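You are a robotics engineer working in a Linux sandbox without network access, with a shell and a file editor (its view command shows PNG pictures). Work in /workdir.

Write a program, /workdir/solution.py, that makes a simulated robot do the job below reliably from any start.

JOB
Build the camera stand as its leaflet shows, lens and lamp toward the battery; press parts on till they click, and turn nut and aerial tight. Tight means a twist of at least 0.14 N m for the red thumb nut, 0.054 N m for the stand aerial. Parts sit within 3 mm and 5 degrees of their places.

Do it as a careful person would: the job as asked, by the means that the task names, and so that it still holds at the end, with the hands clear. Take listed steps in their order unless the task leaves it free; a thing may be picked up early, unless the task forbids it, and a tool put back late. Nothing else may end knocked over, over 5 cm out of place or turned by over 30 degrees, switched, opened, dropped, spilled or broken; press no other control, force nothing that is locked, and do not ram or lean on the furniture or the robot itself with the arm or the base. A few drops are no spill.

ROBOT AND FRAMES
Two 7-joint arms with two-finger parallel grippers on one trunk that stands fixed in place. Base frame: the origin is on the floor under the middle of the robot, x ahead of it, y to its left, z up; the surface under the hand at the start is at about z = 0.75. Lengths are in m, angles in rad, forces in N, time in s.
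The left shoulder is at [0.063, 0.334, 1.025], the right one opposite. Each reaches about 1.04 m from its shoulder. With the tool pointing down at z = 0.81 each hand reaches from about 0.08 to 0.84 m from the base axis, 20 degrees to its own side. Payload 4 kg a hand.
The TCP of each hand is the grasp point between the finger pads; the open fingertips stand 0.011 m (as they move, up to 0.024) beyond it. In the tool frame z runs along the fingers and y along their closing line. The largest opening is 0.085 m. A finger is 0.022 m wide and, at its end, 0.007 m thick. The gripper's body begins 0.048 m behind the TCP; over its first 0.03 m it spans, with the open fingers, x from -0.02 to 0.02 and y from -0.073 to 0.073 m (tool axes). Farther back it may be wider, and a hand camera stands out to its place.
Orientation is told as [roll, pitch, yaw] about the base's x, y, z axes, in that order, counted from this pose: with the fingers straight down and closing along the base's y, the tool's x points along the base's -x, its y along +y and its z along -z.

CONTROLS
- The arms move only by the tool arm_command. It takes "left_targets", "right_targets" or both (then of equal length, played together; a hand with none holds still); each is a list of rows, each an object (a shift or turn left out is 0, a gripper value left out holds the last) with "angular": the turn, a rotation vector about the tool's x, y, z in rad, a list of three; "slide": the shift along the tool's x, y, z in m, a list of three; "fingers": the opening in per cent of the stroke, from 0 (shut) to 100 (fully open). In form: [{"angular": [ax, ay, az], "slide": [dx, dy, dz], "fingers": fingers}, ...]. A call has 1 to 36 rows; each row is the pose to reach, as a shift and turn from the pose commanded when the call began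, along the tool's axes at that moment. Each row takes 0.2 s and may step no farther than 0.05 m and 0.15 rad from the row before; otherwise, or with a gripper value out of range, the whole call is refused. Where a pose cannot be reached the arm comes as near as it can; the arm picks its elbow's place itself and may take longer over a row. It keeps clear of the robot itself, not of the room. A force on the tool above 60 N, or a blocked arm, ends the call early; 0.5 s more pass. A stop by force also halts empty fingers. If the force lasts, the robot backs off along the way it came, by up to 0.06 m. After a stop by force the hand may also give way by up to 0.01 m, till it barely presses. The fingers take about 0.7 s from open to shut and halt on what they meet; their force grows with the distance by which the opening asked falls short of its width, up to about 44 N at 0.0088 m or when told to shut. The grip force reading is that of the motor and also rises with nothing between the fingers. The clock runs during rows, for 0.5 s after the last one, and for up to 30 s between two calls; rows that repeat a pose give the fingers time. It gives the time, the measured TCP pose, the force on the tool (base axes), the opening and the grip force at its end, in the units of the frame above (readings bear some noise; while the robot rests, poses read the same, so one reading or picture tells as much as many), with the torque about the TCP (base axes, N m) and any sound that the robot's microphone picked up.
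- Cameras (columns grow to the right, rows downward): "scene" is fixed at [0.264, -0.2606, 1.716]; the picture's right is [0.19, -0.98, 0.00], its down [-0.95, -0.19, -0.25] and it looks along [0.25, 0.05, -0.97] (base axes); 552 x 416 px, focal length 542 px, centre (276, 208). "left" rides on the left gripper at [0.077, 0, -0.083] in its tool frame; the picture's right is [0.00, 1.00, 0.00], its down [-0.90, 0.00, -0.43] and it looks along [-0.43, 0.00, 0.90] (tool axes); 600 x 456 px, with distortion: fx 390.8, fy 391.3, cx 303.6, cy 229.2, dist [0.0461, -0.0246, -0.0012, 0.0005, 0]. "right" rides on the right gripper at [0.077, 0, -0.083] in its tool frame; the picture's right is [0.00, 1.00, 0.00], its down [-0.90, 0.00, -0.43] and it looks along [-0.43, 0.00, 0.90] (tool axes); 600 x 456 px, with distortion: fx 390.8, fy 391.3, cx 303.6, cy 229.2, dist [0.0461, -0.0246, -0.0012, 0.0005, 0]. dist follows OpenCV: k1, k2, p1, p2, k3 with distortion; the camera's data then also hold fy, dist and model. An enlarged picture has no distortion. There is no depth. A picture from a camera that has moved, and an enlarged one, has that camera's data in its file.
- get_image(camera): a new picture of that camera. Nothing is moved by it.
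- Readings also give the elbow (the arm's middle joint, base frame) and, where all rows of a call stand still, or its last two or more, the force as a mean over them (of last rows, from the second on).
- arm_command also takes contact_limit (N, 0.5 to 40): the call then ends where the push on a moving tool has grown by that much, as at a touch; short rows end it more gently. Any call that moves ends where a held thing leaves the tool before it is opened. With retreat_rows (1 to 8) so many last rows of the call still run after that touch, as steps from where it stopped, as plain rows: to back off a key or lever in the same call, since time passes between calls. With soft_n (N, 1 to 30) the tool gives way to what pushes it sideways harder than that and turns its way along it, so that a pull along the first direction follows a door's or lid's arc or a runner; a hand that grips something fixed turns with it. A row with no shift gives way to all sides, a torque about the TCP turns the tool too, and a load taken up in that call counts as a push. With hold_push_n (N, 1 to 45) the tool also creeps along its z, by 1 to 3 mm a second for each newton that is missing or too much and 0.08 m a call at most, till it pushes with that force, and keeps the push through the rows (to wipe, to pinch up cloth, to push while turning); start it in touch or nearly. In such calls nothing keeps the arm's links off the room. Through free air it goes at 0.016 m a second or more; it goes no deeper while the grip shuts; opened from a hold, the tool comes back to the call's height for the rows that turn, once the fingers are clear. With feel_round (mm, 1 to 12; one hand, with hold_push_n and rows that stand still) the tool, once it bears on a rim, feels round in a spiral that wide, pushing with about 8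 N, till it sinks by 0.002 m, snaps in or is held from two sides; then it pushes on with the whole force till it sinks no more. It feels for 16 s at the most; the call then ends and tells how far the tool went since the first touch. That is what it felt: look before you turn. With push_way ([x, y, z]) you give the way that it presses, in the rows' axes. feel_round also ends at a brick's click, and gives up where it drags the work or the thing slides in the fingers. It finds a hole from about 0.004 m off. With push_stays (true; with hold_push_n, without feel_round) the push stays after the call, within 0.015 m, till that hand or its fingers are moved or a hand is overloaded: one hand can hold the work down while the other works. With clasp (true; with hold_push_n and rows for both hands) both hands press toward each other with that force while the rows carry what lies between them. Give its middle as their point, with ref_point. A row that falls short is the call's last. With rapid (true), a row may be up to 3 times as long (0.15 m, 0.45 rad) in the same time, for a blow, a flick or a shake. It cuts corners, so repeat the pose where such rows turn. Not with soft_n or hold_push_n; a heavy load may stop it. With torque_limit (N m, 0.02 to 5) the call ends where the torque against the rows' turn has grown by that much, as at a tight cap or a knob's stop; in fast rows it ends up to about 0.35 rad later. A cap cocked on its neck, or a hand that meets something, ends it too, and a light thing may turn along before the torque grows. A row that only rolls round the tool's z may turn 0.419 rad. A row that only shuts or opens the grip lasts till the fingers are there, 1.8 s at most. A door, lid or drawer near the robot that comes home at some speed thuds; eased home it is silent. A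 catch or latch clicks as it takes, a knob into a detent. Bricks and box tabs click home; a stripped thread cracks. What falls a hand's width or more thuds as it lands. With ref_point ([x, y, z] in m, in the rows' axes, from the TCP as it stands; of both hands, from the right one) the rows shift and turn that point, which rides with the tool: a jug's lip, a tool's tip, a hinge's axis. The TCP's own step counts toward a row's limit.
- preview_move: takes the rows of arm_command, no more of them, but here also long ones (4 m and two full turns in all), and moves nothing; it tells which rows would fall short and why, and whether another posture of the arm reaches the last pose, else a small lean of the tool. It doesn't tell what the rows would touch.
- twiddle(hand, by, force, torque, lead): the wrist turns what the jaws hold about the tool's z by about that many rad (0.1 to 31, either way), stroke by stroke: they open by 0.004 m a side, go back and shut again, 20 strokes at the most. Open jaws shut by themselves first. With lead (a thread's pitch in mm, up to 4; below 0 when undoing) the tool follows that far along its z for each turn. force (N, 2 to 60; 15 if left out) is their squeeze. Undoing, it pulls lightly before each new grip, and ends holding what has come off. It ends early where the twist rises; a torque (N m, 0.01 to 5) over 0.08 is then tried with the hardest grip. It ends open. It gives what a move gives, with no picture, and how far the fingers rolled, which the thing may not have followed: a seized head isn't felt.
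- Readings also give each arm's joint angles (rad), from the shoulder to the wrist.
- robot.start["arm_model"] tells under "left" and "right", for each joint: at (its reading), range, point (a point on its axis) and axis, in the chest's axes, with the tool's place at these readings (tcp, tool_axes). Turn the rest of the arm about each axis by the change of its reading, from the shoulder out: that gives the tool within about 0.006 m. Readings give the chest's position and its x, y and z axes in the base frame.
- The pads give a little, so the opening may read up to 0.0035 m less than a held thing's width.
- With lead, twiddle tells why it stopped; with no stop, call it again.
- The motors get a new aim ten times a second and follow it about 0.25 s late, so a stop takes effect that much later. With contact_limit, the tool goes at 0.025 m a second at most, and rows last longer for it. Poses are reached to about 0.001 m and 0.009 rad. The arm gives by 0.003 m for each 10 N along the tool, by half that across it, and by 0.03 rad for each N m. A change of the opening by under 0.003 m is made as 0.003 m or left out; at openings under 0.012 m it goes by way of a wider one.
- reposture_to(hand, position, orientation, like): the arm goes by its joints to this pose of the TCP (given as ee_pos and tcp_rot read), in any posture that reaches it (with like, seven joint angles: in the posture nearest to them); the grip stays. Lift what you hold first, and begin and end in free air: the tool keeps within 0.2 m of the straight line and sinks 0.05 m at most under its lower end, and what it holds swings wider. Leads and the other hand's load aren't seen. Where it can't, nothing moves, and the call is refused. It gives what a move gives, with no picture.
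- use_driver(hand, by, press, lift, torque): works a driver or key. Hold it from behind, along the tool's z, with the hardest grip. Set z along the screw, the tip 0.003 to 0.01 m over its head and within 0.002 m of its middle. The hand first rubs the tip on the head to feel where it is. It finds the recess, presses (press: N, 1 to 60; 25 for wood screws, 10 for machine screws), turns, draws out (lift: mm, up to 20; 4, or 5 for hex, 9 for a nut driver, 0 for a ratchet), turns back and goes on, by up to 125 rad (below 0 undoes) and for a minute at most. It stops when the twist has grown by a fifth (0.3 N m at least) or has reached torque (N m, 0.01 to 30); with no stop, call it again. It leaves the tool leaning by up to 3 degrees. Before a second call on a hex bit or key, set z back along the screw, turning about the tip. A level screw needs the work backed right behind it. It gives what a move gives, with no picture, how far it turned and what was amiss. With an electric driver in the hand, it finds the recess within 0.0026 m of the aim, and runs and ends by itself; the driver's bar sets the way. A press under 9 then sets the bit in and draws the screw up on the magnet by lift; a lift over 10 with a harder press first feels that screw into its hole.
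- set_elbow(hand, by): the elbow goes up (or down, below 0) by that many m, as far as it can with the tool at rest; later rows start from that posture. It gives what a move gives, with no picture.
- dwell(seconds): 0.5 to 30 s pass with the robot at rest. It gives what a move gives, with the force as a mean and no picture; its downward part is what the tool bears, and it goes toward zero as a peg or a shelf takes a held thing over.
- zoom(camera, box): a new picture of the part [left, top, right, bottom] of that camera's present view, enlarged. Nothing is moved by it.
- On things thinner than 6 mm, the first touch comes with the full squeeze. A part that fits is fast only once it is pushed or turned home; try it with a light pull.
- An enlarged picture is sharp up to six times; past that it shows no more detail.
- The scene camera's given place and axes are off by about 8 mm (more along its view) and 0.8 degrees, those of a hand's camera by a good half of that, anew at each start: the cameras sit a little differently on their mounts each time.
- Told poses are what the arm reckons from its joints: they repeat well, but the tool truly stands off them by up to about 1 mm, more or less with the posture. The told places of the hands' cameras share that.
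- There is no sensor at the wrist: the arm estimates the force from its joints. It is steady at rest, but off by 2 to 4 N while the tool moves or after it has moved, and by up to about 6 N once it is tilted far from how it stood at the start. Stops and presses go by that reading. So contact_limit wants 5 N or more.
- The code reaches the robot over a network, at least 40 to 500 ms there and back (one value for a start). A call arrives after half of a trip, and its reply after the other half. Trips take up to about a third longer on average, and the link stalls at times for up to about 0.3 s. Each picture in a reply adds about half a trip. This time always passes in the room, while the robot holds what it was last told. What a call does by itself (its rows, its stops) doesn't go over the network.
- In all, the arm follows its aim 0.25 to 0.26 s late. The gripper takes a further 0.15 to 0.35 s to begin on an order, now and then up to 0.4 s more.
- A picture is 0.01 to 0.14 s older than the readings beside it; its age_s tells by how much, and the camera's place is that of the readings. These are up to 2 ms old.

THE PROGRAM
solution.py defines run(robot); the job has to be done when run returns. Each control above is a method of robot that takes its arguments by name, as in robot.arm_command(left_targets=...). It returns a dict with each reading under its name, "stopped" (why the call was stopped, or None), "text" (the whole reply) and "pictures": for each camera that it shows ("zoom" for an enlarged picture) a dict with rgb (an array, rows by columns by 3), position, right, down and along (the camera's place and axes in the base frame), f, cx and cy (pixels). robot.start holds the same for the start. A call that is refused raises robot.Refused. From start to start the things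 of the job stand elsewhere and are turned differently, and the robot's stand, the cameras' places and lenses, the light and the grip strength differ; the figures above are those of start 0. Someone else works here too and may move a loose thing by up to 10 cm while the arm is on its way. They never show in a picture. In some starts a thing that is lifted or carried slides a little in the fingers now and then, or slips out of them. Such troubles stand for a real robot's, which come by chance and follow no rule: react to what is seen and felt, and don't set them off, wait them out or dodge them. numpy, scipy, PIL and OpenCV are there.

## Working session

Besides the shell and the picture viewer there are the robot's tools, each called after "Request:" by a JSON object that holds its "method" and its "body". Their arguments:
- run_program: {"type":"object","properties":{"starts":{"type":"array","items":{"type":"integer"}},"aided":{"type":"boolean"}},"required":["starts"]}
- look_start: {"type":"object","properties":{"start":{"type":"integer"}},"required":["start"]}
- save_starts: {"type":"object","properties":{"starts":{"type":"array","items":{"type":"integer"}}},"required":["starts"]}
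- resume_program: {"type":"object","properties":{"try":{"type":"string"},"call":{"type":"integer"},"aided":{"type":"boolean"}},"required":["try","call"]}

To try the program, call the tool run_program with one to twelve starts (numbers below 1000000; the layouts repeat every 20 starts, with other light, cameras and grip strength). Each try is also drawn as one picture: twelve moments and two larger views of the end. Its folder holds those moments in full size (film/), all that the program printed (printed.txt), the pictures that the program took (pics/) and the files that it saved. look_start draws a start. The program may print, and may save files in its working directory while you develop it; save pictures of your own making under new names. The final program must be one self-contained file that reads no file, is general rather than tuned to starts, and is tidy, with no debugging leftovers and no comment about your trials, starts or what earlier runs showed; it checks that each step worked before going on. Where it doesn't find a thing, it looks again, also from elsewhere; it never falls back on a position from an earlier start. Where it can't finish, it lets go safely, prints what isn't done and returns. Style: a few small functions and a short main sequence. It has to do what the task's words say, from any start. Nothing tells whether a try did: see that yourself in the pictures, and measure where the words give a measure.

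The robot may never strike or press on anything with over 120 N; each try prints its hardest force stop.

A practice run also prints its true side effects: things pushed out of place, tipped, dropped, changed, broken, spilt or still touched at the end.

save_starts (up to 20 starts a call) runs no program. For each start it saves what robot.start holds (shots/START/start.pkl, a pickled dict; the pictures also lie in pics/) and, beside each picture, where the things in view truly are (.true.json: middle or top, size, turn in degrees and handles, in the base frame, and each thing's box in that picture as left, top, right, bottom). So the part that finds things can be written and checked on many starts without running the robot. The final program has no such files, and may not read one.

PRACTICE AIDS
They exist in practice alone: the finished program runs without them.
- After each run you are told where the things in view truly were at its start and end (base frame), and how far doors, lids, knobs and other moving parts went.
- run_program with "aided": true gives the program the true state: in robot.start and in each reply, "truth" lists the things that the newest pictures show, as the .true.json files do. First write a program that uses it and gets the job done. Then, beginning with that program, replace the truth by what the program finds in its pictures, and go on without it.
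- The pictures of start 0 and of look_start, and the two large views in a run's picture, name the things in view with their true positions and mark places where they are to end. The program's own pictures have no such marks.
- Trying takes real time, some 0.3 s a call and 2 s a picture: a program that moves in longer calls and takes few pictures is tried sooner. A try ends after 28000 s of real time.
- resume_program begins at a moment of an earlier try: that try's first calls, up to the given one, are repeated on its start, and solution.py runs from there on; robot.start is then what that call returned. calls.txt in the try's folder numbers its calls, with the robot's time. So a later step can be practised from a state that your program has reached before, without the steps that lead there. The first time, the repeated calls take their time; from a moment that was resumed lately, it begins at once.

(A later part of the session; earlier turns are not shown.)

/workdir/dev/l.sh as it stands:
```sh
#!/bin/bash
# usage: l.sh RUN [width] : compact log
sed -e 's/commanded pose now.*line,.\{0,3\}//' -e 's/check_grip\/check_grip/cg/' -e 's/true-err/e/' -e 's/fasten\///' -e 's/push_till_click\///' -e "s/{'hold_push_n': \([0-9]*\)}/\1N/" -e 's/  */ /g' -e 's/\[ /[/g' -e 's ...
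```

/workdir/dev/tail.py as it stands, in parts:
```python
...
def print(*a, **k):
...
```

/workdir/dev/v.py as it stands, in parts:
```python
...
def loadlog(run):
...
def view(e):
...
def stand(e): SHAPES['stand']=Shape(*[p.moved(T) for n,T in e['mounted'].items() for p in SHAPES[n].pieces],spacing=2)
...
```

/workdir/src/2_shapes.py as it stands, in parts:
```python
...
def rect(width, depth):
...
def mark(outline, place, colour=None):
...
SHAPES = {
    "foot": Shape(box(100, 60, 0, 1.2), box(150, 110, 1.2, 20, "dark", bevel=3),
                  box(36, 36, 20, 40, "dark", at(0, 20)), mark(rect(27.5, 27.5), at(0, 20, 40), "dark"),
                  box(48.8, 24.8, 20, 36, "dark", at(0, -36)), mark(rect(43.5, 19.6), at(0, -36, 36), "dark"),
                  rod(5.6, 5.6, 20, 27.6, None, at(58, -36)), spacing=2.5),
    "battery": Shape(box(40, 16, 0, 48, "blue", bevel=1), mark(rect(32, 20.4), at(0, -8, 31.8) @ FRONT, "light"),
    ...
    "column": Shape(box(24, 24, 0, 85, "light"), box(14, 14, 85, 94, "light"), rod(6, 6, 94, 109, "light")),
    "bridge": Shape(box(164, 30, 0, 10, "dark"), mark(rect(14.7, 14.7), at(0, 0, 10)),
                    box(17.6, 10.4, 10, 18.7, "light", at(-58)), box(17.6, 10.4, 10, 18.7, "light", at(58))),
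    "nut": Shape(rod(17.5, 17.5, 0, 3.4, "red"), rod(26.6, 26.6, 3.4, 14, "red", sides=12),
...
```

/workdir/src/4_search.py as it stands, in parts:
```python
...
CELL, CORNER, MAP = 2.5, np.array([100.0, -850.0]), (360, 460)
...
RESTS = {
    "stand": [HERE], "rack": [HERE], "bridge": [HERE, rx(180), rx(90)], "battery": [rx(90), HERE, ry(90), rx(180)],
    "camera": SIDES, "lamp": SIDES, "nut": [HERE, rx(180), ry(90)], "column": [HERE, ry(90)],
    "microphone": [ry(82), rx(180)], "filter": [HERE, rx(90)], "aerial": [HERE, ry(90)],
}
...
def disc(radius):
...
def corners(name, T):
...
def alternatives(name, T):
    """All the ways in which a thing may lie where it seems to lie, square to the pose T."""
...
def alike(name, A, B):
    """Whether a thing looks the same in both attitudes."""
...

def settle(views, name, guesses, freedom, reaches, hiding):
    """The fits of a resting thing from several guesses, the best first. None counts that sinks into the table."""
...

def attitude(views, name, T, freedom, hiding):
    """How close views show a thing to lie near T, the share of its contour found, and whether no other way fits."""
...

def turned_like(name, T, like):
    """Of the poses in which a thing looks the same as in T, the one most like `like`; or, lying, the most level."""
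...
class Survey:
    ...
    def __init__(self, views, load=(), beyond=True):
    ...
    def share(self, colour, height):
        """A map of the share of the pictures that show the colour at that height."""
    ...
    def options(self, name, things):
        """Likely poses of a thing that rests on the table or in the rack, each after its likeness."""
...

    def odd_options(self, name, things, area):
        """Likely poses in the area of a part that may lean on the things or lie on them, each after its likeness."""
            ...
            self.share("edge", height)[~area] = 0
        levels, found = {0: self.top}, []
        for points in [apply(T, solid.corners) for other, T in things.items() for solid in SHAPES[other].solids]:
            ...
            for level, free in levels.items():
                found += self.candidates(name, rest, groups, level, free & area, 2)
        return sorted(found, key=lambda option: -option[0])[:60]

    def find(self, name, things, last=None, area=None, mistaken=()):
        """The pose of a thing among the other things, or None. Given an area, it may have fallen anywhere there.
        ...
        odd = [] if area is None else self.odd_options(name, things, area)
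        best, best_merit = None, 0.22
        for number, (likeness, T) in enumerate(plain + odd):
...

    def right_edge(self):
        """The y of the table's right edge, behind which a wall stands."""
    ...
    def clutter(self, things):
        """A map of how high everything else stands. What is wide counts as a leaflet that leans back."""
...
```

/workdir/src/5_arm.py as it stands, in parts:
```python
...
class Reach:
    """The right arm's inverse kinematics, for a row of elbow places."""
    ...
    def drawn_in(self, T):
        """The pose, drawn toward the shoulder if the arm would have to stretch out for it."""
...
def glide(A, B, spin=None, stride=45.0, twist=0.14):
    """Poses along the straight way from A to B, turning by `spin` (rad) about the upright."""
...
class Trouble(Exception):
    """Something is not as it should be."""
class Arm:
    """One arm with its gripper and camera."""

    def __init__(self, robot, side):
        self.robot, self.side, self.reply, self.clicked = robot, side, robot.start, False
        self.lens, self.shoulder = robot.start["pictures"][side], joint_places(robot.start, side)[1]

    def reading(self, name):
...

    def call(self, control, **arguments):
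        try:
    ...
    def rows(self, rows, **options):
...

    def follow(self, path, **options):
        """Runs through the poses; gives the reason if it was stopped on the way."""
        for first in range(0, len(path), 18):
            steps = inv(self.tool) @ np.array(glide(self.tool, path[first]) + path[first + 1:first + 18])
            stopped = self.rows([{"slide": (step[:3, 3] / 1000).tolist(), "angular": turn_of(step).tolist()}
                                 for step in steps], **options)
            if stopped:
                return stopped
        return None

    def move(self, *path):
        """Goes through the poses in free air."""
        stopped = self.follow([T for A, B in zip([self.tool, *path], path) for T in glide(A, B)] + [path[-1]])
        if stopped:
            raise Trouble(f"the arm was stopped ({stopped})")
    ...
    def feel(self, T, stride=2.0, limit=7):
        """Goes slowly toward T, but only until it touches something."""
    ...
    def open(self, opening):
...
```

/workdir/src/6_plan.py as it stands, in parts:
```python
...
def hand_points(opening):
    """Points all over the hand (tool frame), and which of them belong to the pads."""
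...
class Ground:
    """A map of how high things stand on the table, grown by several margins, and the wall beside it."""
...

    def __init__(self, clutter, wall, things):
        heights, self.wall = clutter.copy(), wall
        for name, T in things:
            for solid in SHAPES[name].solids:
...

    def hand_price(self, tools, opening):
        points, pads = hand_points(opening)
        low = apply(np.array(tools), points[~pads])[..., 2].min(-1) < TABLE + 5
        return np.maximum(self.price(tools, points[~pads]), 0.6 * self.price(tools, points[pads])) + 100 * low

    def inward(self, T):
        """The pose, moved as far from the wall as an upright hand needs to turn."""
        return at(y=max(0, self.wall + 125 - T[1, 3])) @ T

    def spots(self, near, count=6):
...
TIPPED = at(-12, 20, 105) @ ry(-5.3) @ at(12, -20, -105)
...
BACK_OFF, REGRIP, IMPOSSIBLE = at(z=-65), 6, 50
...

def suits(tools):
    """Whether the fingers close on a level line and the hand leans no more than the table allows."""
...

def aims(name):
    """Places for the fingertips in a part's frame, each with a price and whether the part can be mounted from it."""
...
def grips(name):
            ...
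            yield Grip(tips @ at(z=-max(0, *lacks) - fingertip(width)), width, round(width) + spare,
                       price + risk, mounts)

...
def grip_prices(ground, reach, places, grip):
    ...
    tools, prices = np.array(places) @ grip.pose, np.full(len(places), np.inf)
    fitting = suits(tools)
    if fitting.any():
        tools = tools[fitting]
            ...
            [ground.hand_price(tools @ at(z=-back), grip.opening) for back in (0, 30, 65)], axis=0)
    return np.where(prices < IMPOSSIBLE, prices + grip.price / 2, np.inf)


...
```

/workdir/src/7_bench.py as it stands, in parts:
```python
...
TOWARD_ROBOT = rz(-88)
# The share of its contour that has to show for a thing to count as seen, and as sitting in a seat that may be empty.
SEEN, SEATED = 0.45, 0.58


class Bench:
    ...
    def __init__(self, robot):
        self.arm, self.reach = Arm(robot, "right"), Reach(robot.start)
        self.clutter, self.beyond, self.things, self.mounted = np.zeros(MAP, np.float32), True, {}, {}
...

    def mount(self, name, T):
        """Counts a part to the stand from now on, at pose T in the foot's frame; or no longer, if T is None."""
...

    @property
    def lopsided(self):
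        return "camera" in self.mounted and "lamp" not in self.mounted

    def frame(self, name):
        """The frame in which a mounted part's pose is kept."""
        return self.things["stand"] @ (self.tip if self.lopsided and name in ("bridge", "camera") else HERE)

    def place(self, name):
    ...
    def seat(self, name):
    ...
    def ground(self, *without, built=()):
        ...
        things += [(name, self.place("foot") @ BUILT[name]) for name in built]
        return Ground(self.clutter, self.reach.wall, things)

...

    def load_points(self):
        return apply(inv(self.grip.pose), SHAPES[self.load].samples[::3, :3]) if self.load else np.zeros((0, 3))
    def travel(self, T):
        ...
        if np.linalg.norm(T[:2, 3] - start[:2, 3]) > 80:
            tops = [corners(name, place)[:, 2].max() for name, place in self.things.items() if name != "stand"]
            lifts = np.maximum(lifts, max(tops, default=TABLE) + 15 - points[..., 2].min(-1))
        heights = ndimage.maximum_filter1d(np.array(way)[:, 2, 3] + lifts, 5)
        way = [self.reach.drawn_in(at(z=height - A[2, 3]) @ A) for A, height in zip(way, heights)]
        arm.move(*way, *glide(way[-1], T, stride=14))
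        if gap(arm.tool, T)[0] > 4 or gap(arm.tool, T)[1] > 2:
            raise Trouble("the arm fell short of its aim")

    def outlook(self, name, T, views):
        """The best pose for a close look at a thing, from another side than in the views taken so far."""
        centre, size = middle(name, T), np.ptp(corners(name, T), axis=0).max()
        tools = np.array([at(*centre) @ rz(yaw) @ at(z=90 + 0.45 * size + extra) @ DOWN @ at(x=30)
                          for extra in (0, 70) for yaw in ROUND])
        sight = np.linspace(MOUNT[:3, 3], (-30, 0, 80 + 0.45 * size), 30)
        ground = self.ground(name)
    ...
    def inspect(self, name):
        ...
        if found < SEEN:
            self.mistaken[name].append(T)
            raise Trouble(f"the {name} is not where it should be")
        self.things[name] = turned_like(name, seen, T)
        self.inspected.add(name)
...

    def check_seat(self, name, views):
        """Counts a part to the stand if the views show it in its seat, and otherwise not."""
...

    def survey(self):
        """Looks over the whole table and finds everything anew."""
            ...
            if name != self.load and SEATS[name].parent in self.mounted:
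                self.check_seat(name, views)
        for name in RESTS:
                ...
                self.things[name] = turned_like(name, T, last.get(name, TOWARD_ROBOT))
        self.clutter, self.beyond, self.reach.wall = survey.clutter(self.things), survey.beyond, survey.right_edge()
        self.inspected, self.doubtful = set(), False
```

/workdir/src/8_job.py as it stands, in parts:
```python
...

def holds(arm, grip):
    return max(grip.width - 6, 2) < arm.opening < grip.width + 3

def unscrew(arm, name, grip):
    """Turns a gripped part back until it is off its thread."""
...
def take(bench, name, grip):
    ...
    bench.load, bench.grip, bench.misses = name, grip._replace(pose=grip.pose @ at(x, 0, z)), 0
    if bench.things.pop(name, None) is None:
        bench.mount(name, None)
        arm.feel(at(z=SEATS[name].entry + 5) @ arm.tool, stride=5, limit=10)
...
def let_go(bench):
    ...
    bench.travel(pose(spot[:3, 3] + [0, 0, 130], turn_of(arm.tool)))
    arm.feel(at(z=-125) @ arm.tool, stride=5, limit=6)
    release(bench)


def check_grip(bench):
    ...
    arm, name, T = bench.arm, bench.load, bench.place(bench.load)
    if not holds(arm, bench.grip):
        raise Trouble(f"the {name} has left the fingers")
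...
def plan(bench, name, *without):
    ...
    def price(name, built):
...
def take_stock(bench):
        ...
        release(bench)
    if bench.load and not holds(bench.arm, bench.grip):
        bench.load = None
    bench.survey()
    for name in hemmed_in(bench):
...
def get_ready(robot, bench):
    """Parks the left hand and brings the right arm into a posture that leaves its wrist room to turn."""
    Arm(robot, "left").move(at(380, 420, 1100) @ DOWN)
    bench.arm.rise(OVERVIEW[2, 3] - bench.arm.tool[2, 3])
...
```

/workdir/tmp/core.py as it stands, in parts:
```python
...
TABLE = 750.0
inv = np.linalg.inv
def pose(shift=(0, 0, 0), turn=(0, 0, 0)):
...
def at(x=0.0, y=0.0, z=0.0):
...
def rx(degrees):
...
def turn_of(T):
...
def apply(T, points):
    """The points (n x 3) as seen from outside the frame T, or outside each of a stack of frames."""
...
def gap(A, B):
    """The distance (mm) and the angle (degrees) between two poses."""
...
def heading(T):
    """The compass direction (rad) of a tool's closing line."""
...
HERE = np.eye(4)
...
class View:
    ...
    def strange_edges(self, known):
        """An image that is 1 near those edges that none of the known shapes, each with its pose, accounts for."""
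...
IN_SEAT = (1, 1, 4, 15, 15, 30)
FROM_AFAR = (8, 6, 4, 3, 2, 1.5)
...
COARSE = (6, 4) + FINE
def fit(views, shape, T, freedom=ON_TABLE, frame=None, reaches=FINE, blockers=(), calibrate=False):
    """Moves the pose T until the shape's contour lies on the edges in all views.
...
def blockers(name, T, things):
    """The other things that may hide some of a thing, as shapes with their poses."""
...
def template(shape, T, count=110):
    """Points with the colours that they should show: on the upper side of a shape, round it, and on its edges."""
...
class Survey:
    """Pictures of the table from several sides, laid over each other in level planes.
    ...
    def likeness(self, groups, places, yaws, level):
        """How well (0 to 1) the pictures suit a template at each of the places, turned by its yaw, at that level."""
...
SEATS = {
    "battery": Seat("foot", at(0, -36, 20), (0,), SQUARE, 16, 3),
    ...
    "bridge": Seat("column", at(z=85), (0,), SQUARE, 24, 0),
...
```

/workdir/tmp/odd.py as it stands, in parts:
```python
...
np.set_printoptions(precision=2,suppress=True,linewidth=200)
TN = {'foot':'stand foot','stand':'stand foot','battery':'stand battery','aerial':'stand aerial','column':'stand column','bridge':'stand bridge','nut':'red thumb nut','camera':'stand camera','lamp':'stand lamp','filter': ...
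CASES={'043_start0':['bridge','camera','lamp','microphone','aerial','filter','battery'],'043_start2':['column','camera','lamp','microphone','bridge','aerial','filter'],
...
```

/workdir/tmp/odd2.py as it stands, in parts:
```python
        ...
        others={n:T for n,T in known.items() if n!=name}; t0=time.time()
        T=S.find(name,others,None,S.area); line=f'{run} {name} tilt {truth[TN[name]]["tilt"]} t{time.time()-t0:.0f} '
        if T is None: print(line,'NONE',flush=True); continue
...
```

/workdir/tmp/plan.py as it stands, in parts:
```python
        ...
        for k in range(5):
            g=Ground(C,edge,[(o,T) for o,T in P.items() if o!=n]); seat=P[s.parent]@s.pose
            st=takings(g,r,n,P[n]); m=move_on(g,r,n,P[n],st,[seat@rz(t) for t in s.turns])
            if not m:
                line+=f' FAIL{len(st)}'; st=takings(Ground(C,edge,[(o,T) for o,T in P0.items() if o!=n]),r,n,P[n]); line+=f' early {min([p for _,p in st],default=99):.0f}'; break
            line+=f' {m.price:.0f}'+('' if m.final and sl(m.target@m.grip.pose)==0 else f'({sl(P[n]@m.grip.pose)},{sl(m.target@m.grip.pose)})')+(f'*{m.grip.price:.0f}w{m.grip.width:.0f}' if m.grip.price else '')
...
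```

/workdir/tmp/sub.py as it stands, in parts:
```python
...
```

View /workdir/tmp/a.png

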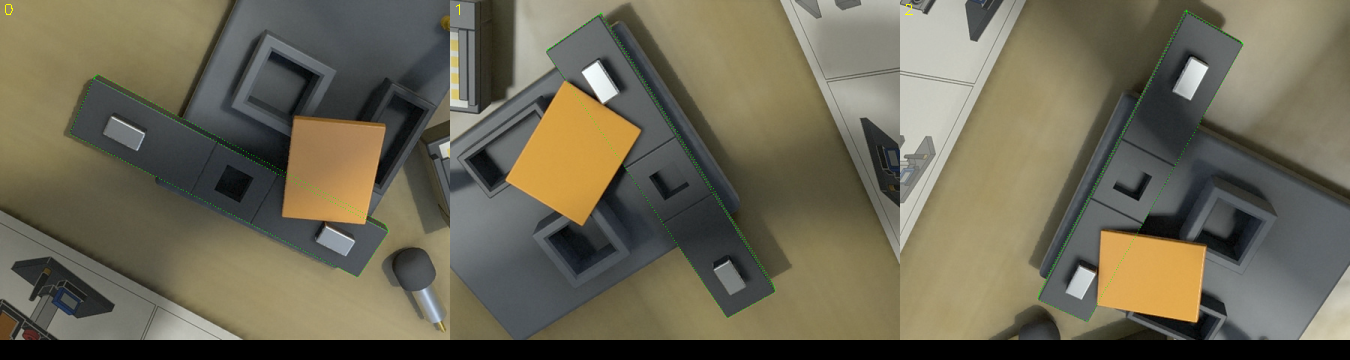

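```bash
cd /workdir/tmp && cat > ed.py <<'EOF'
from sub import *
between('src/4_search.py','def settle(','def attitude(','''def overlaps(name, T, others):
    """Whether a thing would reach well into one of the other shapes, each given with its pose."""
    points = apply(T, SHAPES[name].samples[::4, :3])
    return any((solid.offsets - apply(inv(place), points) @ solid.normals.T).min(1).max() > 4
               for shape, place in others for solid in shape.solids)


def settle(views, name, guesses, freedom, reaches, others):
    """The fits of a resting thing from several guesses, the likeliest first. None may sink into the table."""
    fits = [fit(views, SHAPES[name], T, freedom, reaches=reaches, blockers=others) for T in guesses]
    fits = [(T, found * (corners(name, T)[:, 2].min() > TABLE - 3)) for T, found in fits]
    return sorted(fits, key=lambda result: -result[1] * (0.85 if overlaps(name, result[0], others) else 1))


''')
between('src/4_search.py','def attitude(','def turned_like(','''def attitude(views, name, T, freedom, others):
    """How close views show a thing to lie near T, the share of its contour found, and whether no other way fits."""
    T = settle(views, name, [at(x, y) @ T for x in (0, -6, 6) for y in (0, -6, 6)], freedom, COARSE, others)[0][0]
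    (T, found), *rivals = settle(views, name, alternatives(name, T), freedom, COARSE, others)
    return T, found, all(alike(name, T, rival) or share < found - 0.15 for rival, share in rivals)


''')
sub('src/2_shapes.py','''mark(rect(14.7, 14.7), at(0, 0, 10)),
''','''mark(rect(14.7, 14.7), at(0, 0, 10)), mark(rect(14.7, 14.7), rx(180)),
''')
EOF
python3 ed.py; (python3 odd2.py 043_start0 043_start2 042_start15 > o1.txt 2>&1 & python3 odd2.py 043_start9 043_start12 042_start13 > o2.txt 2>&1; wait) > /dev/null 2>&1 &
sleep 1; cd /workdir; dev/l.sh 042_start10 165 | grep -v "check_seat\|mark\|take_stock z" | sed -n '95,175p' | cut -c1-150
```

```text
 inspect#104 camera 1 [0.9, 0.77, 0.57, 0.5] [0. 0.6] up [1. 0. 0.]
 inspect#105 camera 2 [0.91, 0.81, 0.52, 0.5] [0.1 0.6] up [1. 0. 0.]
 inspect#106 camera 3 [0.9, 0.55, 0.43, 0.34] [0.2 0.5] up [1. 0. 0.]
== camera t1042 move price 7.5 grip 37/55 *0 slant -35 55 [343.8 -106.9 771.] -> [396.5 -200. 750.]
 see#107 take/sight camera [-0. 0.1 0.2] [0.1 -0. 0.] 0.92 e [0.2 -0.2 0.] 
 see#108 put_down/cg camera [0.2 -0.6 0.3] [-0. -0. -0.] 0.84 e [0.6 0.3 0.2] apart 0.6
 t1070 put_down/feel z 0.4 F [1.8 2.9 2.9] w 36.7 row 10: touch 
== camera t1072 MOUNT price 0.8 grip 42/60 *0 slant 0 0 [396.5 -200. 750.] -> [545.7 -234.6 865.]
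 see#109 take/sight camera [0.4 0.2 -0.] [0. 0. -0.1] 0.94 e [-0.2 0.4 -0.] 
 see#110 insert foot [-0.1 0.1 -0.] [0. 0. -0.6] 0.71 e [0.4 0.1 0.] 
 see#111 insert bridge [0.4 -0.1 -0.] [-0. 0. 0.9] 1.0 e [0.2 0.1 -0.6] 
 see#112 insert/cg camera [0.1 -0.2 0.3] [-0.2 0. -0.] 0.89 e [-0.6 -0.3 0.4] apart 0.2
 see#113 press/sight foot [0.3 0. 0.] [-0. -0. -0.1] 0.81 e [0.4 -0.2 0.] 
 see#114 press/sight camera [-1.4 0.3 -0.] [-0. -0. -0.5] 0.71 e [0.2 0.7 1.] 
 t1117 press/feel [545.2 -233.7 935.7] F [1.7 2.1 2.8] w 0.0 row 7: touch 
 t1119 press/push 10N [545.3 -233.3 935.4] F [1.5 2.4 10.5] w 0.0 
 t1121 press/push 16N [545.4 -233.2 935.3] F [0.6 3.2 17.] w 0.0 
 t1124 press/push 22N [545.7 -233. 935.3] F [0.9 2.4 21.7] w 0.0 
 t1126 press/push 28N [545.6 -232.9 935.2] F [1.6 2.8 27.7] w 0.0 
 t1128 press/push 34N [545.6 -232.8 935.2] F [0.9 3.4 34.1] w 0.0 
 t1130 press/push 40N [545.5 -232.6 935.1] F [0.7 2.6 40.5] w 0.0 
 t1133 press/push 45N [545.4 -232.5 935.] F [1.1 2.9 46.5] w 0.0 
 t1135 press/push 2N [546.1 -233.5 936.3] F [0.5 1.6 1.6] w 0.0 
The camera does not click on this shoe, so the bridge has to be turned round.
== camera t1136 move price 0.6 grip 42/60 *0 slant 0 0 [545.7 -234.1 865.] -> [480. -456.5 750.]
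 see#115 take/sight foot [-0.5 0. -0.] [0. 0. 0.1] 0.73 e [0.4 0.3 0.] 
 see#116 take/sight camera [0.7 -0.6 -0.] [-0. -0. 1.] 0.84 e [-0.4 0.4 1.] 
 see#117 put_down/cg camera [0.3 0.9 -1.1] [0.5 -0.1 0.1] 0.69 e [0.3 0.4 -0.6] apart 0.7
 t1170 put_down/feel z 1.7 F [1.5 1.6 2.6] w 42.3 row 10: touch 
== nut t1173 move price 0.9 grip 26/44 *0 slant 0 0 [550. -292.3 865.] -> [440. -160. 750.]
 see#118 take/sight foot [0.3 -0. -0.] [0. -0. -0.1] 0.87 e [0.4 0. 0.] 
 see#119 take/sight nut [0.2 0.3 0.] [-0. 0. 2.1] 0.81 e [0.4 0.3 0.] 
 t1263 take/unscrew/twiddle {'torque': 0.7} [550.1 -292.9 895.5] F [-0.7 2.2 0.4] w 40.9 -12.008 
 t1326 take/unscrew/twiddle {'torque': 0.35} [550.5 -292.4 896.8] F [1.9 2.6 -0.2] w 40.3 -12.008 
 t1398 take/unscrew/twiddle {'torque': 0.35} [549.8 -292.4 899.7] F [3.5 0.6 -0.2] w 40.3 -12.008 
 t1419 take/unscrew/twiddle {'torque': 0.35} [550.2 -292.5 904.6] F [1.4 1.5 0.2] w 26.2 -3.665 it has come off its thread and is still held 
 see#120 put_down/cg nut [-0.6 -0.1 0.3] [0. -0.1 -0.] 0.94 e [-0.5 0.1 -0.3] apart 0.4
 t1437 put_down/feel z 0.1 F [2.2 1.5 1.2] w 25.2 row 10: touch 
== bridge t1439 MOUNT price 1.8 grip 30/48 *0 slant 0 0 [550.2 -293. 855.] -> [549.9 -292.5 855.]
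 see#121 take/sight foot [0. -0.1 0.] [-0. -0. 0.1] 0.85 e [0.3 -0. 0.] 
 see#122 take/sight bridge [0.1 0.1 -0.] [-0. 0. -0.6] 0.91 e [0.1 0.1 -0.7] 
 see#123 insert foot [0. 0. -0.] [0. -0. -0.1] 0.82 e [0.4 -0. 0.] 
 see#124 insert column [0. 0. 0.] [-0. 0. 0.] 0.0 e [-0.1 0.5 -0.5] 
 see#125 insert/cg bridge [-0.5 0. -0.1] [-0. 0.3 -0.1] 0.91 e [0. 0.5 -0.6] apart 0.8
 t1466 insert/feel [0.6 0.1 0.3] F [0.9 1.2 2.] w 30.1 row 18: touch 
 see#126 sight foot [0.2 0.4 -0.] [-0. -0. 0.] 0.86 e [0.8 -0.2 0.] 
 see#127 sight bridge [0.3 0.2 -0.] [-0. 0. 0.1] 0.79 e [0.5 0.1 -0.6] 
 inspect#128 nut 1 [0.99, 0.44, 0.42, 0.33] [1. 9.2] up [-0. -0. 1.]
== nut t1477 MOUNT price 0.9 grip 26/44 *0 slant 0 0 [439.9 -161. 750.] -> [550.3 -292.7 865.]
 see#129 take/sight nut [0. 0.1 0.] [-0. -0. 2.2] 1.0 e [-0.1 0.1 0.] 
 see#130 insert foot [-0. -0.3 -0.] [0. -0. -0.] 0.88 e [0.5 -0.2 0.] 
 see#131 insert column [-0. 0. 0.] [-0. 0. 0.8] 0.86 e [0.1 0.4 -0.5] 
 see#132 insert/cg nut [-0.6 0.1 1.] [0. -0.4 -0.] 0.96 e [0.4 0.9 0.5] apart 0.3
 t1510 insert/feel [0.3 -0. 6.5] F [0.5 1.5 2.5] w 25.2 row 10: touch 
 t1575 screw/twiddle {'torque': 0.35} [0.1 0.3 4.6] F [0.6 0.6 1.7] w 38.1 17.628 
 t1648 screw/twiddle {'torque': 0.35} [-0.6 -0.3 2.4] F [1.8 2.1 2.2] w 38.1 15.882 
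 t1686 screw/twiddle {'torque': 0.35} [0.6 0.2 2.] F [-1.2 1.5 1.3] w 38.1 4.206 the twist at the wrist rose to the torque asked for 
 t1698 screw/twiddle {'torque': 0.35} [1. 0.5 2.3] F [0.5 3. 1.7] w 38.1 0.017 the twist at the wrist rose to the torque asked for 
 see#133 sight foot [-0. 0.2 0.] [0. -0. -0.] 0.7 e [0.7 -0.1 0.] 
 see#134 sight nut [0.1 0. 0.] [0. -0. -2.7] 0.85 e [0.3 0.2 0.] 
== camera t1704 MOUNT price 0.6 grip 42/60 *0 slant 0 0 [480. -456.5 750.] -> [546.8 -235. 865.]
 see#135 take/sight camera [0.3 -0.1 0.] [-0. 0. -0.3] 0.88 e [0.3 -0.1 0.] 
 see#136 insert foot [-0.2 -0.2 -0.] [0. 0. 0.1] 0.73 e [0.4 0.1 0.] 
 see#137 insert bridge [0.3 0.1 -0.] [0. -0. -0.2] 0.97 e [0.3 0.1 -0.7] 
 see#138 insert/cg camera [-0.1 0.3 -5.1] [0.6 -0. -0.] 0.85 e [-0.5 0.1 -0.4] apart 3.9
 SLID [-0.3 0.1 5.1] [0. -0.6 0.] found 0.85 0.85 True
 see#139 press/sight foot [0.4 0. -0.] [-0. -0. -0.] 0.85 e [0.4 -0.3 -0.] 
 see#140 press/sight camera [0.1 0.1 -0.] [-0. -0. -0.3] 0.73 e [-0.7 0.2 -1.4] 
 t1748 press/feel [546.6 -227.6 933.2] F [2.4 1.8 1.6] w 0.0 row 7: touch 
 t1751 press/push 10N [545.5 -227.1 931.6] F [2.4 3.5 8.9] w 0.0 
 t1753 press/push 16N [545.6 -226.3 930.3] F [1.8 2.9 15.4] w 0.0 
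 t1755 press/push 22N [545.1 -225.9 929.1] F [2.3 6.2 21.9] w 0.0 snap
 t1757 press/push 2N [545.6 -227.9 931.8] F [0.8 2.8 1.] w 0.0 
 inspect#141 lamp 1 [0.8, 0.61, 0.47, 0.44] [0.2 0.3] up [0. 1. -0.]
== lamp t1765 move price 22.7 grip 50/68 *0 slant 0 0 [705.3 -428.8 770.8] -> [640. -545.9 770.8]
 see#142 take/sight lamp [-0.1 -0. -0.1] [0. -0.2 0.] 0.89 e [0.3 -0. 0.4] 
 see#143 put_down/cg lamp [0.1 -6.1 0.] [-3.3 0. -0.] 0.98 e [0.5 0.1 -0.1] apart 5.1
 SLID [0. -0.1 6.1] [-0. 3.3 -0.] found 0.4 0.98 True
 t1797 put_down/feel z -0.7 F [0.3 1. 1.4] w 50.0 row 11: touch 
== lamp t1799 move price 8.1 grip 50/68 *0 slant -35 55 [640. -545.9 770.8] -> [582.2 -556.2 750.]
 see#144 take/sight lamp [-0. -0. 0.5] [-0. -0.4 0.] 0.92 e [0.2 0.5 0.4] 
```

```bash
cd /workdir/tmp && cat > t2.py <<'EOF'
from odd import *
import collections
R=collections.defaultdict(list)
for run in sys.argv[1:]:
    L=loadlog(run); idx=[i for i,e in enumerate(L) if 'clutter' in e]
    for i in idx:
        e=L[i]; w=L[i-9:i+1]
        if len(e['mounted'])<2 and i!=idx[0]: continue
        stand(e); S=Survey([view(x) for x in w]); M=e['mounted']; F=e['things']['stand']; lay={n:F@T for n,T in M.items()}
        last=max([ORDER.index(n) for n in M if n!='foot'],default=-1)
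        for n in ORDER[max(last,0):]:
            if SEATS[n].parent not in M or n==e['load']: continue
            T=F@M.get(n,M[SEATS[n].parent]@SEATS[n].pose); T2,f=fit(S.views,SHAPES[n],T,IN_SEAT,reaches=FROM_AFAR,blockers=blockers(n,T,lay))
            lk=S.likeness(template(SHAPES[n],HERE)[:1],T2[None,:2,3],np.array([heading(T2)]),T2[2,3]-TABLE)[0]
            R[n,err(n,T,e['truth'])[0]<12].append((round(float(f),2),round(float(lk),2)))
for k in sorted(R): print(k,sorted(R[k])[-6:] if not k[1] else sorted(R[k])[:6], 'max lk' if not k[1] else 'min lk', (max if not k[1] else min)(x[1] for x in R[k]))
print(e['truth']['lamp filter'])
EOF
python3 t2.py 040_start1 040_start3 042_start10 042_start13 042_start15; grep -h "filter" ../runs/04[012]*/log.txt | grep "^==" | cut -c1-80 | sort | uniq -c | sort -rn | head -0; grep -h -A4 "^== filter" ../runs/042_start10/log.txt | grep -o " w [0-9.]* " | sort | uniq -c
```

```text
('aerial', np.False_) [(0.11, 0.01), (0.18, 0.64), (0.19, 0.31), (0.19, 0.52), (0.2, 0.34), (0.27, 0.74)] max lk 0.74
('aerial', np.True_) [(0.64, 0.75), (0.64, 0.8), (0.65, 0.84), (0.66, 0.8), (0.66, 0.83), (0.67, 0.81)] min lk 0.75
('battery', np.False_) [(0.24, 0.0), (0.27, 0.0), (0.31, 0.0), (0.32, 0.0), (0.38, 0.0)] max lk 0.0
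('battery', np.True_) [(0.69, 0.78)] min lk 0.78
('bridge', np.False_) [(0.17, 0.39), (0.19, 0.4)] max lk 0.4
('bridge', np.True_) [(0.69, 0.81), (0.73, 0.83), (0.81, 0.82), (0.88, 0.89)] min lk 0.81
('camera', np.False_) [(0.34, 0.09), (0.34, 0.13), (0.35, 0.03), (0.35, 0.06), (0.36, 0.0), (0.37, 0.1)] max lk 0.13
('column', np.False_) [(0.25, 0.71), (0.26, 0.23), (0.26, 0.27), (0.26, 0.28), (0.29, 0.27), (0.31, 0.21)] max lk 0.71
('column', np.True_) [(0.7, 1.0), (0.72, 0.89)] min lk 0.89
('filter', np.False_) [(0.57, 0.0), (0.57, 0.0), (0.58, 0.0), (0.63, 0.0), (0.69, 0.0), (0.71, 0.0)] max lk 0.01
('filter', np.True_) [(0.9, 0.96)] min lk 0.96
('lamp', np.False_) [(0.27, 0.29), (0.27, 0.3), (0.28, 0.28), (0.28, 0.29), (0.28, 0.33), (0.32, 0.46)] max lk 0.46
('lamp', np.True_) [(0.58, 0.83), (0.59, 0.85), (0.6, 0.83), (0.61, 0.83), (0.61, 0.84), (0.61, 0.85)] min lk 0.83
('microphone', np.False_) [(0.22, 0.05), (0.23, 0.08), (0.23, 0.21), (0.24, 0.13), (0.25, 0.03), (0.27, 0.0)] max lk 0.21
('nut', np.False_) [(0.28, 0.0), (0.34, 0.0), (0.34, 0.0)] max lk 0.0
('nut', np.True_) [(0.72, 0.47), (0.74, 0.47), (0.74, 0.49), (0.75, 0.49), (0.75, 0.5), (0.76, 0.47)] min lk 0.47
{'name': 'lamp filter', 'centre': [0.615, -0.075, 0.781], 'size': [0.042, 0.004, 0.054], 'yaw': 0.0, 'tilt': 0, 'foot_top_z': [0.754, 0.808]}
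```

```bash
cd /workdir/tmp && cat o1.txt o2.txt | awk '{print}' | cut -c1-100 | grep -v "True$" ; cat > ed.py <<'EOF'
from sub import *
# search
between('src/4_search.py','    def odd_options(','        levels, found =','''    def odd_options(self, name, things, fixed):
        """Likely poses of a part that may lean on the things or lie on them. What is `fixed` on the map counts less."""
        self.masks["edge"] = [view.strange_edges([(SHAPES[other], T) for other, T in things.items()]) & seen
                              for view, seen in zip(self.views, self.seen)]
        for height in range(0, 240, 3):
            self.planes.pop(("edge", height), None)
            self.share("edge", height)[fixed] *= 0.4
''')
sub('src/4_search.py','level, free & area, 2)','level, free, 2)')
between('src/4_search.py','    def find(self','        best, best_merit','''    def find(self, name, things, last=None, mistaken=(), fixed=None):
        """The pose of a thing among the other things, or None. Given the `fixed` map, it may lie any way at all.

        Its `last` pose is tried with the rest, and the `mistaken` poses count for less.
        """
        plain = self.options(name, things) + ([] if last is None else [(0.35, last)])
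        odd = [] if fixed is None else self.odd_options(name, things, fixed)
''')
sub('src/4_search.py','''    def right_edge(''','''    def seated(self, name, T, others):
        """How far above its seat at T a part is seen, or None if it is not in there."""
        seen, found = fit(self.views, SHAPES[name], T, IN_SEAT, reaches=FROM_AFAR, blockers=others)
        likeness = self.likeness(template(SHAPES[name], HERE)[:1], seen[None, :2, 3], heading(seen), seen[2, 3] - TABLE)
        return seen[2, 3] - T[2, 3] if found * np.sqrt(likeness[0]) > 0.36 else None

    def right_edge(''')
# bench
sub('src/7_bench.py','''# The share of its contour that has to show for a thing to count as seen, and as sitting in a seat that may be empty.
SEEN, SEATED = 0.45, 0.58
''','''# The share of its contour that has to show for a thing to count as seen.
SEEN = 0.45
''')
between('src/7_bench.py','        self.arm, self.reach = Arm','    def mount(','''        self.reach = Reach(robot.start)
        self.arm = Arm(robot, "right", self.reach)
        self.clutter, self.beyond, self.fixed = np.zeros(MAP, np.float32), True, True
        self.things, self.mounted, self.inspected, self.fallen = {}, {}, set(), set()
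        self.load = self.grip = self.seated = None
        self.done, self.misses, self.tip, self.doubtful, self.calibrated = 0, 0, TIPPED, True, False
        self.failed_grips, self.cleared = collections.Counter(), collections.Counter()
        self.failed_aims, self.mistaken = [], collections.defaultdict(list)
        self.random = np.random.default_rng(0)
        self.mount("foot", HERE)

''')
sub('src/7_bench.py','Ground(self.clutter, self.reach.wall, things)','Ground(self.clutter, self.reach.wall, things, self.failed_aims)')
sub('src/7_bench.py','''    def load_points(self):''','''    def dropped(self):
        return self.load is not None and not self.arm.holds(self.grip.width)

    def load_points(self):''')
between('src/7_bench.py','            tops = [corners','    def outlook','''            tops = [corners(name, place)[:, 2].max() for name, place in self.things.items()
                    if name != "stand" and not self.load]
            lifts = np.maximum(lifts, max(tops, default=TABLE + 25) + 15 - points[..., 2].min(-1))
        heights = ndimage.maximum_filter1d(np.array(way)[:, 2, 3] + lifts, 5)
        way = [self.reach.drawn_in(at(z=height - A[2, 3]) @ A) for A, height in zip(way, heights)]
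        try:
            arm.move(*way, *glide(way[-1], T, stride=14))
            if gap(arm.tool, T)[0] > 4 or gap(arm.tool, T)[1] > 2:
                raise Trouble("the arm fell short of its aim")
        except Trouble:
            self.failed_aims += [] if self.dropped() else [T]
            raise

''')
sub('src/7_bench.py','''            self.mistaken[name].append(T)
''','''            self.mistaken[name].append(T)
            self.fallen.add(name)
''')
between('src/7_bench.py','    def check_seat','    def survey','''    def check_seat(self, name, survey):
        """Counts a part to the stand if the survey shows it in its seat, and otherwise not."""
        home = self.mounted.get(name, self.mounted[SEATS[name].parent] @ SEATS[name].pose)
        self.mount(name, home)
        height = survey.seated(name, self.place(name), self.blockers(name, self.place(name)))
        self.mount(name, None if height is None else at(z=height) @ home)

    def locate(self, name, survey, last, fixed=None):
        """Notes where the survey shows a loose thing."""
        T = survey.find(name, self.things, last, self.mistaken[name], fixed)
        if T is not None:
            self.things[name] = turned_like(name, T, TOWARD_ROBOT if last is None else last)

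''')
between('src/7_bench.py','                self.check_seat(name, views)','        self.clutter, self.beyond, self.reach.wall =','''                self.check_seat(name, survey)
        loose = [name for name in RESTS if name not in ("stand", *self.mounted, self.load)]
        for name in [name for name in loose if name not in self.fallen]:
            self.locate(name, survey, last.get(name))
        self.fixed &= survey.clutter(self.things) > 0
        for name in [name for name in loose if name in ORDER and name not in self.things]:
            self.fallen.add(name)
            self.locate(name, survey, last.get(name), ndimage.binary_dilation(self.fixed, disc(15)))
''')
# arm
sub('src/5_arm.py','''    def __init__(self, robot, side):
        self.robot, self.side, self.reply, self.clicked = robot, side, robot.start, False
''','''    def __init__(self, robot, side, reach):
        self.robot, self.side, self.reach, self.reply, self.clicked = robot, side, reach, robot.start, False
''')
sub('src/5_arm.py','''    def call(self, control''','''    @property
    def elbow_room(self):
        return 1000 * self.reading("elbow")[1] - self.reach.wall

    def holds(self, width):
        return max(width - 6, 2) < self.opening < width + 3

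    def call(self, control''')
between('src/5_arm.py','    def follow(','    def move(','''    def follow(self, path, **options):
        """Runs through the poses, with an eye on the elbow near the wall. Gives the reason if it was stopped."""
        while path:
            if self.elbow_room < 130:
                self.call("set_elbow", hand=self.side, by=0.06)
            count = int(np.clip((self.elbow_room - 80) / 18, 2, 18))
            steps, path = inv(self.tool) @ np.array(glide(self.tool, path[0]) + path[1:count]), path[count:]
            stopped = self.rows([{"slide": (step[:3, 3] / 1000).tolist(), "angular": turn_of(step).tolist()}
                                 for step in steps], **options)
            if stopped:
                return stopped
        return None

''')
# plan
sub('src/6_plan.py','''    def __init__(self, clutter, wall, things):
        heights, self.wall = clutter.copy(), wall
''','''    def __init__(self, clutter, wall, things, failed_aims):
        heights, self.wall, self.failed_aims = clutter.copy(), wall, failed_aims
''')
between('src/6_plan.py','    def hand_price(','    def inward(','''    def hand_price(self, tools, opening):
        """The same for the hand. Poses that are like one at which the arm did not arrive cost more."""
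        tools, (points, pads) = np.array(tools), hand_points(opening)
        prices = np.maximum(self.price(tools, points[~pads]), 0.6 * self.price(tools, points[pads]))
        for aim in self.failed_aims:
            prices += 5 * np.exp(-np.square((tools - aim) / [0.8, 0.8, 0.8, 200]).sum((1, 2)))
        return prices + 100 * (apply(tools, points)[..., 2] < TABLE + np.where(pads, 0.5, 5)).any(-1)

''')
between('src/6_plan.py','def suits(','def aims(','''def suits(tools, tilt=0.15):
    """Whether the fingers close on a nearly level line and the hand leans no more than the table allows."""
    slant = np.degrees(np.arctan2(tools[..., 2, 0], -tools[..., 2, 2]))
    return (np.abs(tools[..., 2, 1]) < tilt) & (slant > -43) & (slant < 58)


''')
sub('src/6_plan.py','''    fitting = suits(tools)
''','''    fitting = suits(tools, 0.65)
''')
sub('src/6_plan.py','''    return np.where(prices < IMPOSSIBLE, prices + grip.price / 2, np.inf)
''','''        prices[fitting] += 25 * np.maximum(np.abs(tools[:, 2, 1]) - 0.15, 0)
    return np.where(prices < IMPOSSIBLE, prices + grip.price / 2, np.inf)
''')
sub('src/6_plan.py','''                       price + risk, mounts)''','''                       price + risk + 3 * (width < 6), mounts)''')
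# job
between('src/8_job.py','def holds(','def unscrew','')
import re
p='/workdir/src/8_job.py'; s=open(p).read()
s=s.replace('holds(arm, grip)','arm.holds(grip.width)').replace('not holds(arm, bench.grip)','bench.dropped()').replace('holds(arm, bench.grip)','not bench.dropped()')
open(p,'w').write(s)
sub('src/8_job.py','''    if bench.load and not holds(bench.arm, bench.grip):
        bench.load = None
''','''    if bench.dropped():
        bench.fallen.add(bench.load)
        bench.load = None
''')
sub('src/8_job.py','''    arm.feel(at(z=-125) @ arm.tool, stride=5, limit=6)
''','''    arm.feel(at(z=-125) @ arm.tool, stride=5, limit=6)
    bench.fallen.add(bench.load)
''')
sub('src/8_job.py','''    if bench.things.pop(name, None) is None:
''','''    bench.fallen.discard(name)
    if bench.things.pop(name, None) is None:
''')
sub('src/8_job.py','''    if not (arm.clicked or (bench.place(name)[2, 3] - target[2, 3] < seat.touch + 2.5 and not bench.dropped())):
''','''    if not arm.clicked and (bench.place(name)[2, 3] - target[2, 3] > seat.touch + 2.5 or bench.dropped()):
''')
sub('src/8_job.py','Arm(robot, "left")','Arm(robot, "left", bench.reach)')
sub('tmp/odd2.py','S.find(name,others,None,S.area)','S.find(name,others,None,(),~S.area)')
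sub('tmp/plan.py','if o!=n]); seat','if o!=n],[]); seat')
sub('tmp/plan.py','if o!=n]),r,n','if o!=n],[]),r,n')
EOF
python3 ed.py; grep -n "holds\|dropped" ../src/8_job.py; pgrep -f odd2
```

```text
043_start0 bridge tilt 0 t60 [0.98 1.19]
043_start9 column tilt 0 t36 [1.54 0.04]
043_start9 camera tilt 90 t61 [ 0.72 -0.07] close 3 [0.6  0.14] 0.89 False
043_start9 filter tilt 90 t18 [1.16 0.24] close 3 [0.8  0.07] 1.00 False
8:        if arm.holds(grip.width):
26:    if not arm.holds(grip.width):
59:    if bench.dropped():
80:    if bench.place(name)[2, 3] - target[2, 3] > 7 or bench.dropped():
102:    if bench.place(name)[2, 3] - target[2, 3] > seat.touch + 2 and not bench.dropped():
104:    if not arm.clicked and (bench.place(name)[2, 3] - target[2, 3] > seat.touch + 2.5 or bench.dropped()):
133:    tool = from_above(bench, bench.place(name) @ at(z=SHAPES[name].corners[:, 2].max()), SEATS[name].holds, 0)
275:    if bench.dropped():
6503
6504
```

```bash
cd /workdir/tmp && cat > ed.py <<'EOF'
from sub import *
between('src/5_arm.py','    def follow(','    def move(','''    def follow(self, path, **options):
        """Runs through the poses, with an eye on the elbow near the wall. Gives the reason if it was stopped."""
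        while path:
            if self.elbow_room < 130:
                self.call("set_elbow", hand=self.side, by=0.06)
            room = self.elbow_room
            count = int(np.clip((room - 80) / 18, 2, 18))
            steps, path = inv(self.tool) @ np.array(glide(self.tool, path[0]) + path[1:count]), path[count:]
            stopped = self.rows([{"slide": (step[:3, 3] / 1000).tolist(), "angular": turn_of(step).tolist()}
                                 for step in steps], **options)
            if stopped or self.elbow_room < min(80, room - 3):
                return stopped or "the elbow came too near the wall"
        return None

''')
EOF
python3 ed.py; cd ..; python3 dev/resume.py 042_start15 4; sleep 420; cat tmp/o1.txt tmp/o2.txt | grep -v "True$" | cut -c1-100; pgrep -f odd2
```

```text
042_start15 t 214.4 ['82 214.4 s arm_command']
043_start0 bridge tilt 0 t60 [0.98 1.19]
043_start0 filter tilt 90 t8 [ 1.12 -0.82] close 3 [0.87 0.21] 0.96 False
043_start2 bridge tilt 0 t51 [  9.14 178.51] close 3 [0.55 0.3 ] 0.82 False
043_start2 filter tilt 76 t11 [ 1.25 28.31] close 3 [ 0.57 28.13] 0.79 False
042_start15 column tilt 73 t31 [1.33 0.79]
043_start9 column tilt 0 t36 [1.54 0.04]
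043_start9 camera tilt 90 t61 [ 0.72 -0.07] close 3 [0.6  0.14] 0.89 False
043_start9 filter tilt 90 t18 [1.16 0.24] close 3 [0.8  0.07] 1.00 False
043_start12 camera tilt 90 t49 [1.7  1.35]
043_start12 battery tilt 180 t26 [ 2.28 -1.  ] close 3 [ 2.04 -0.31] 0.87 False
042_start13 camera tilt 65 t51 [ 0.82 -3.46]
```

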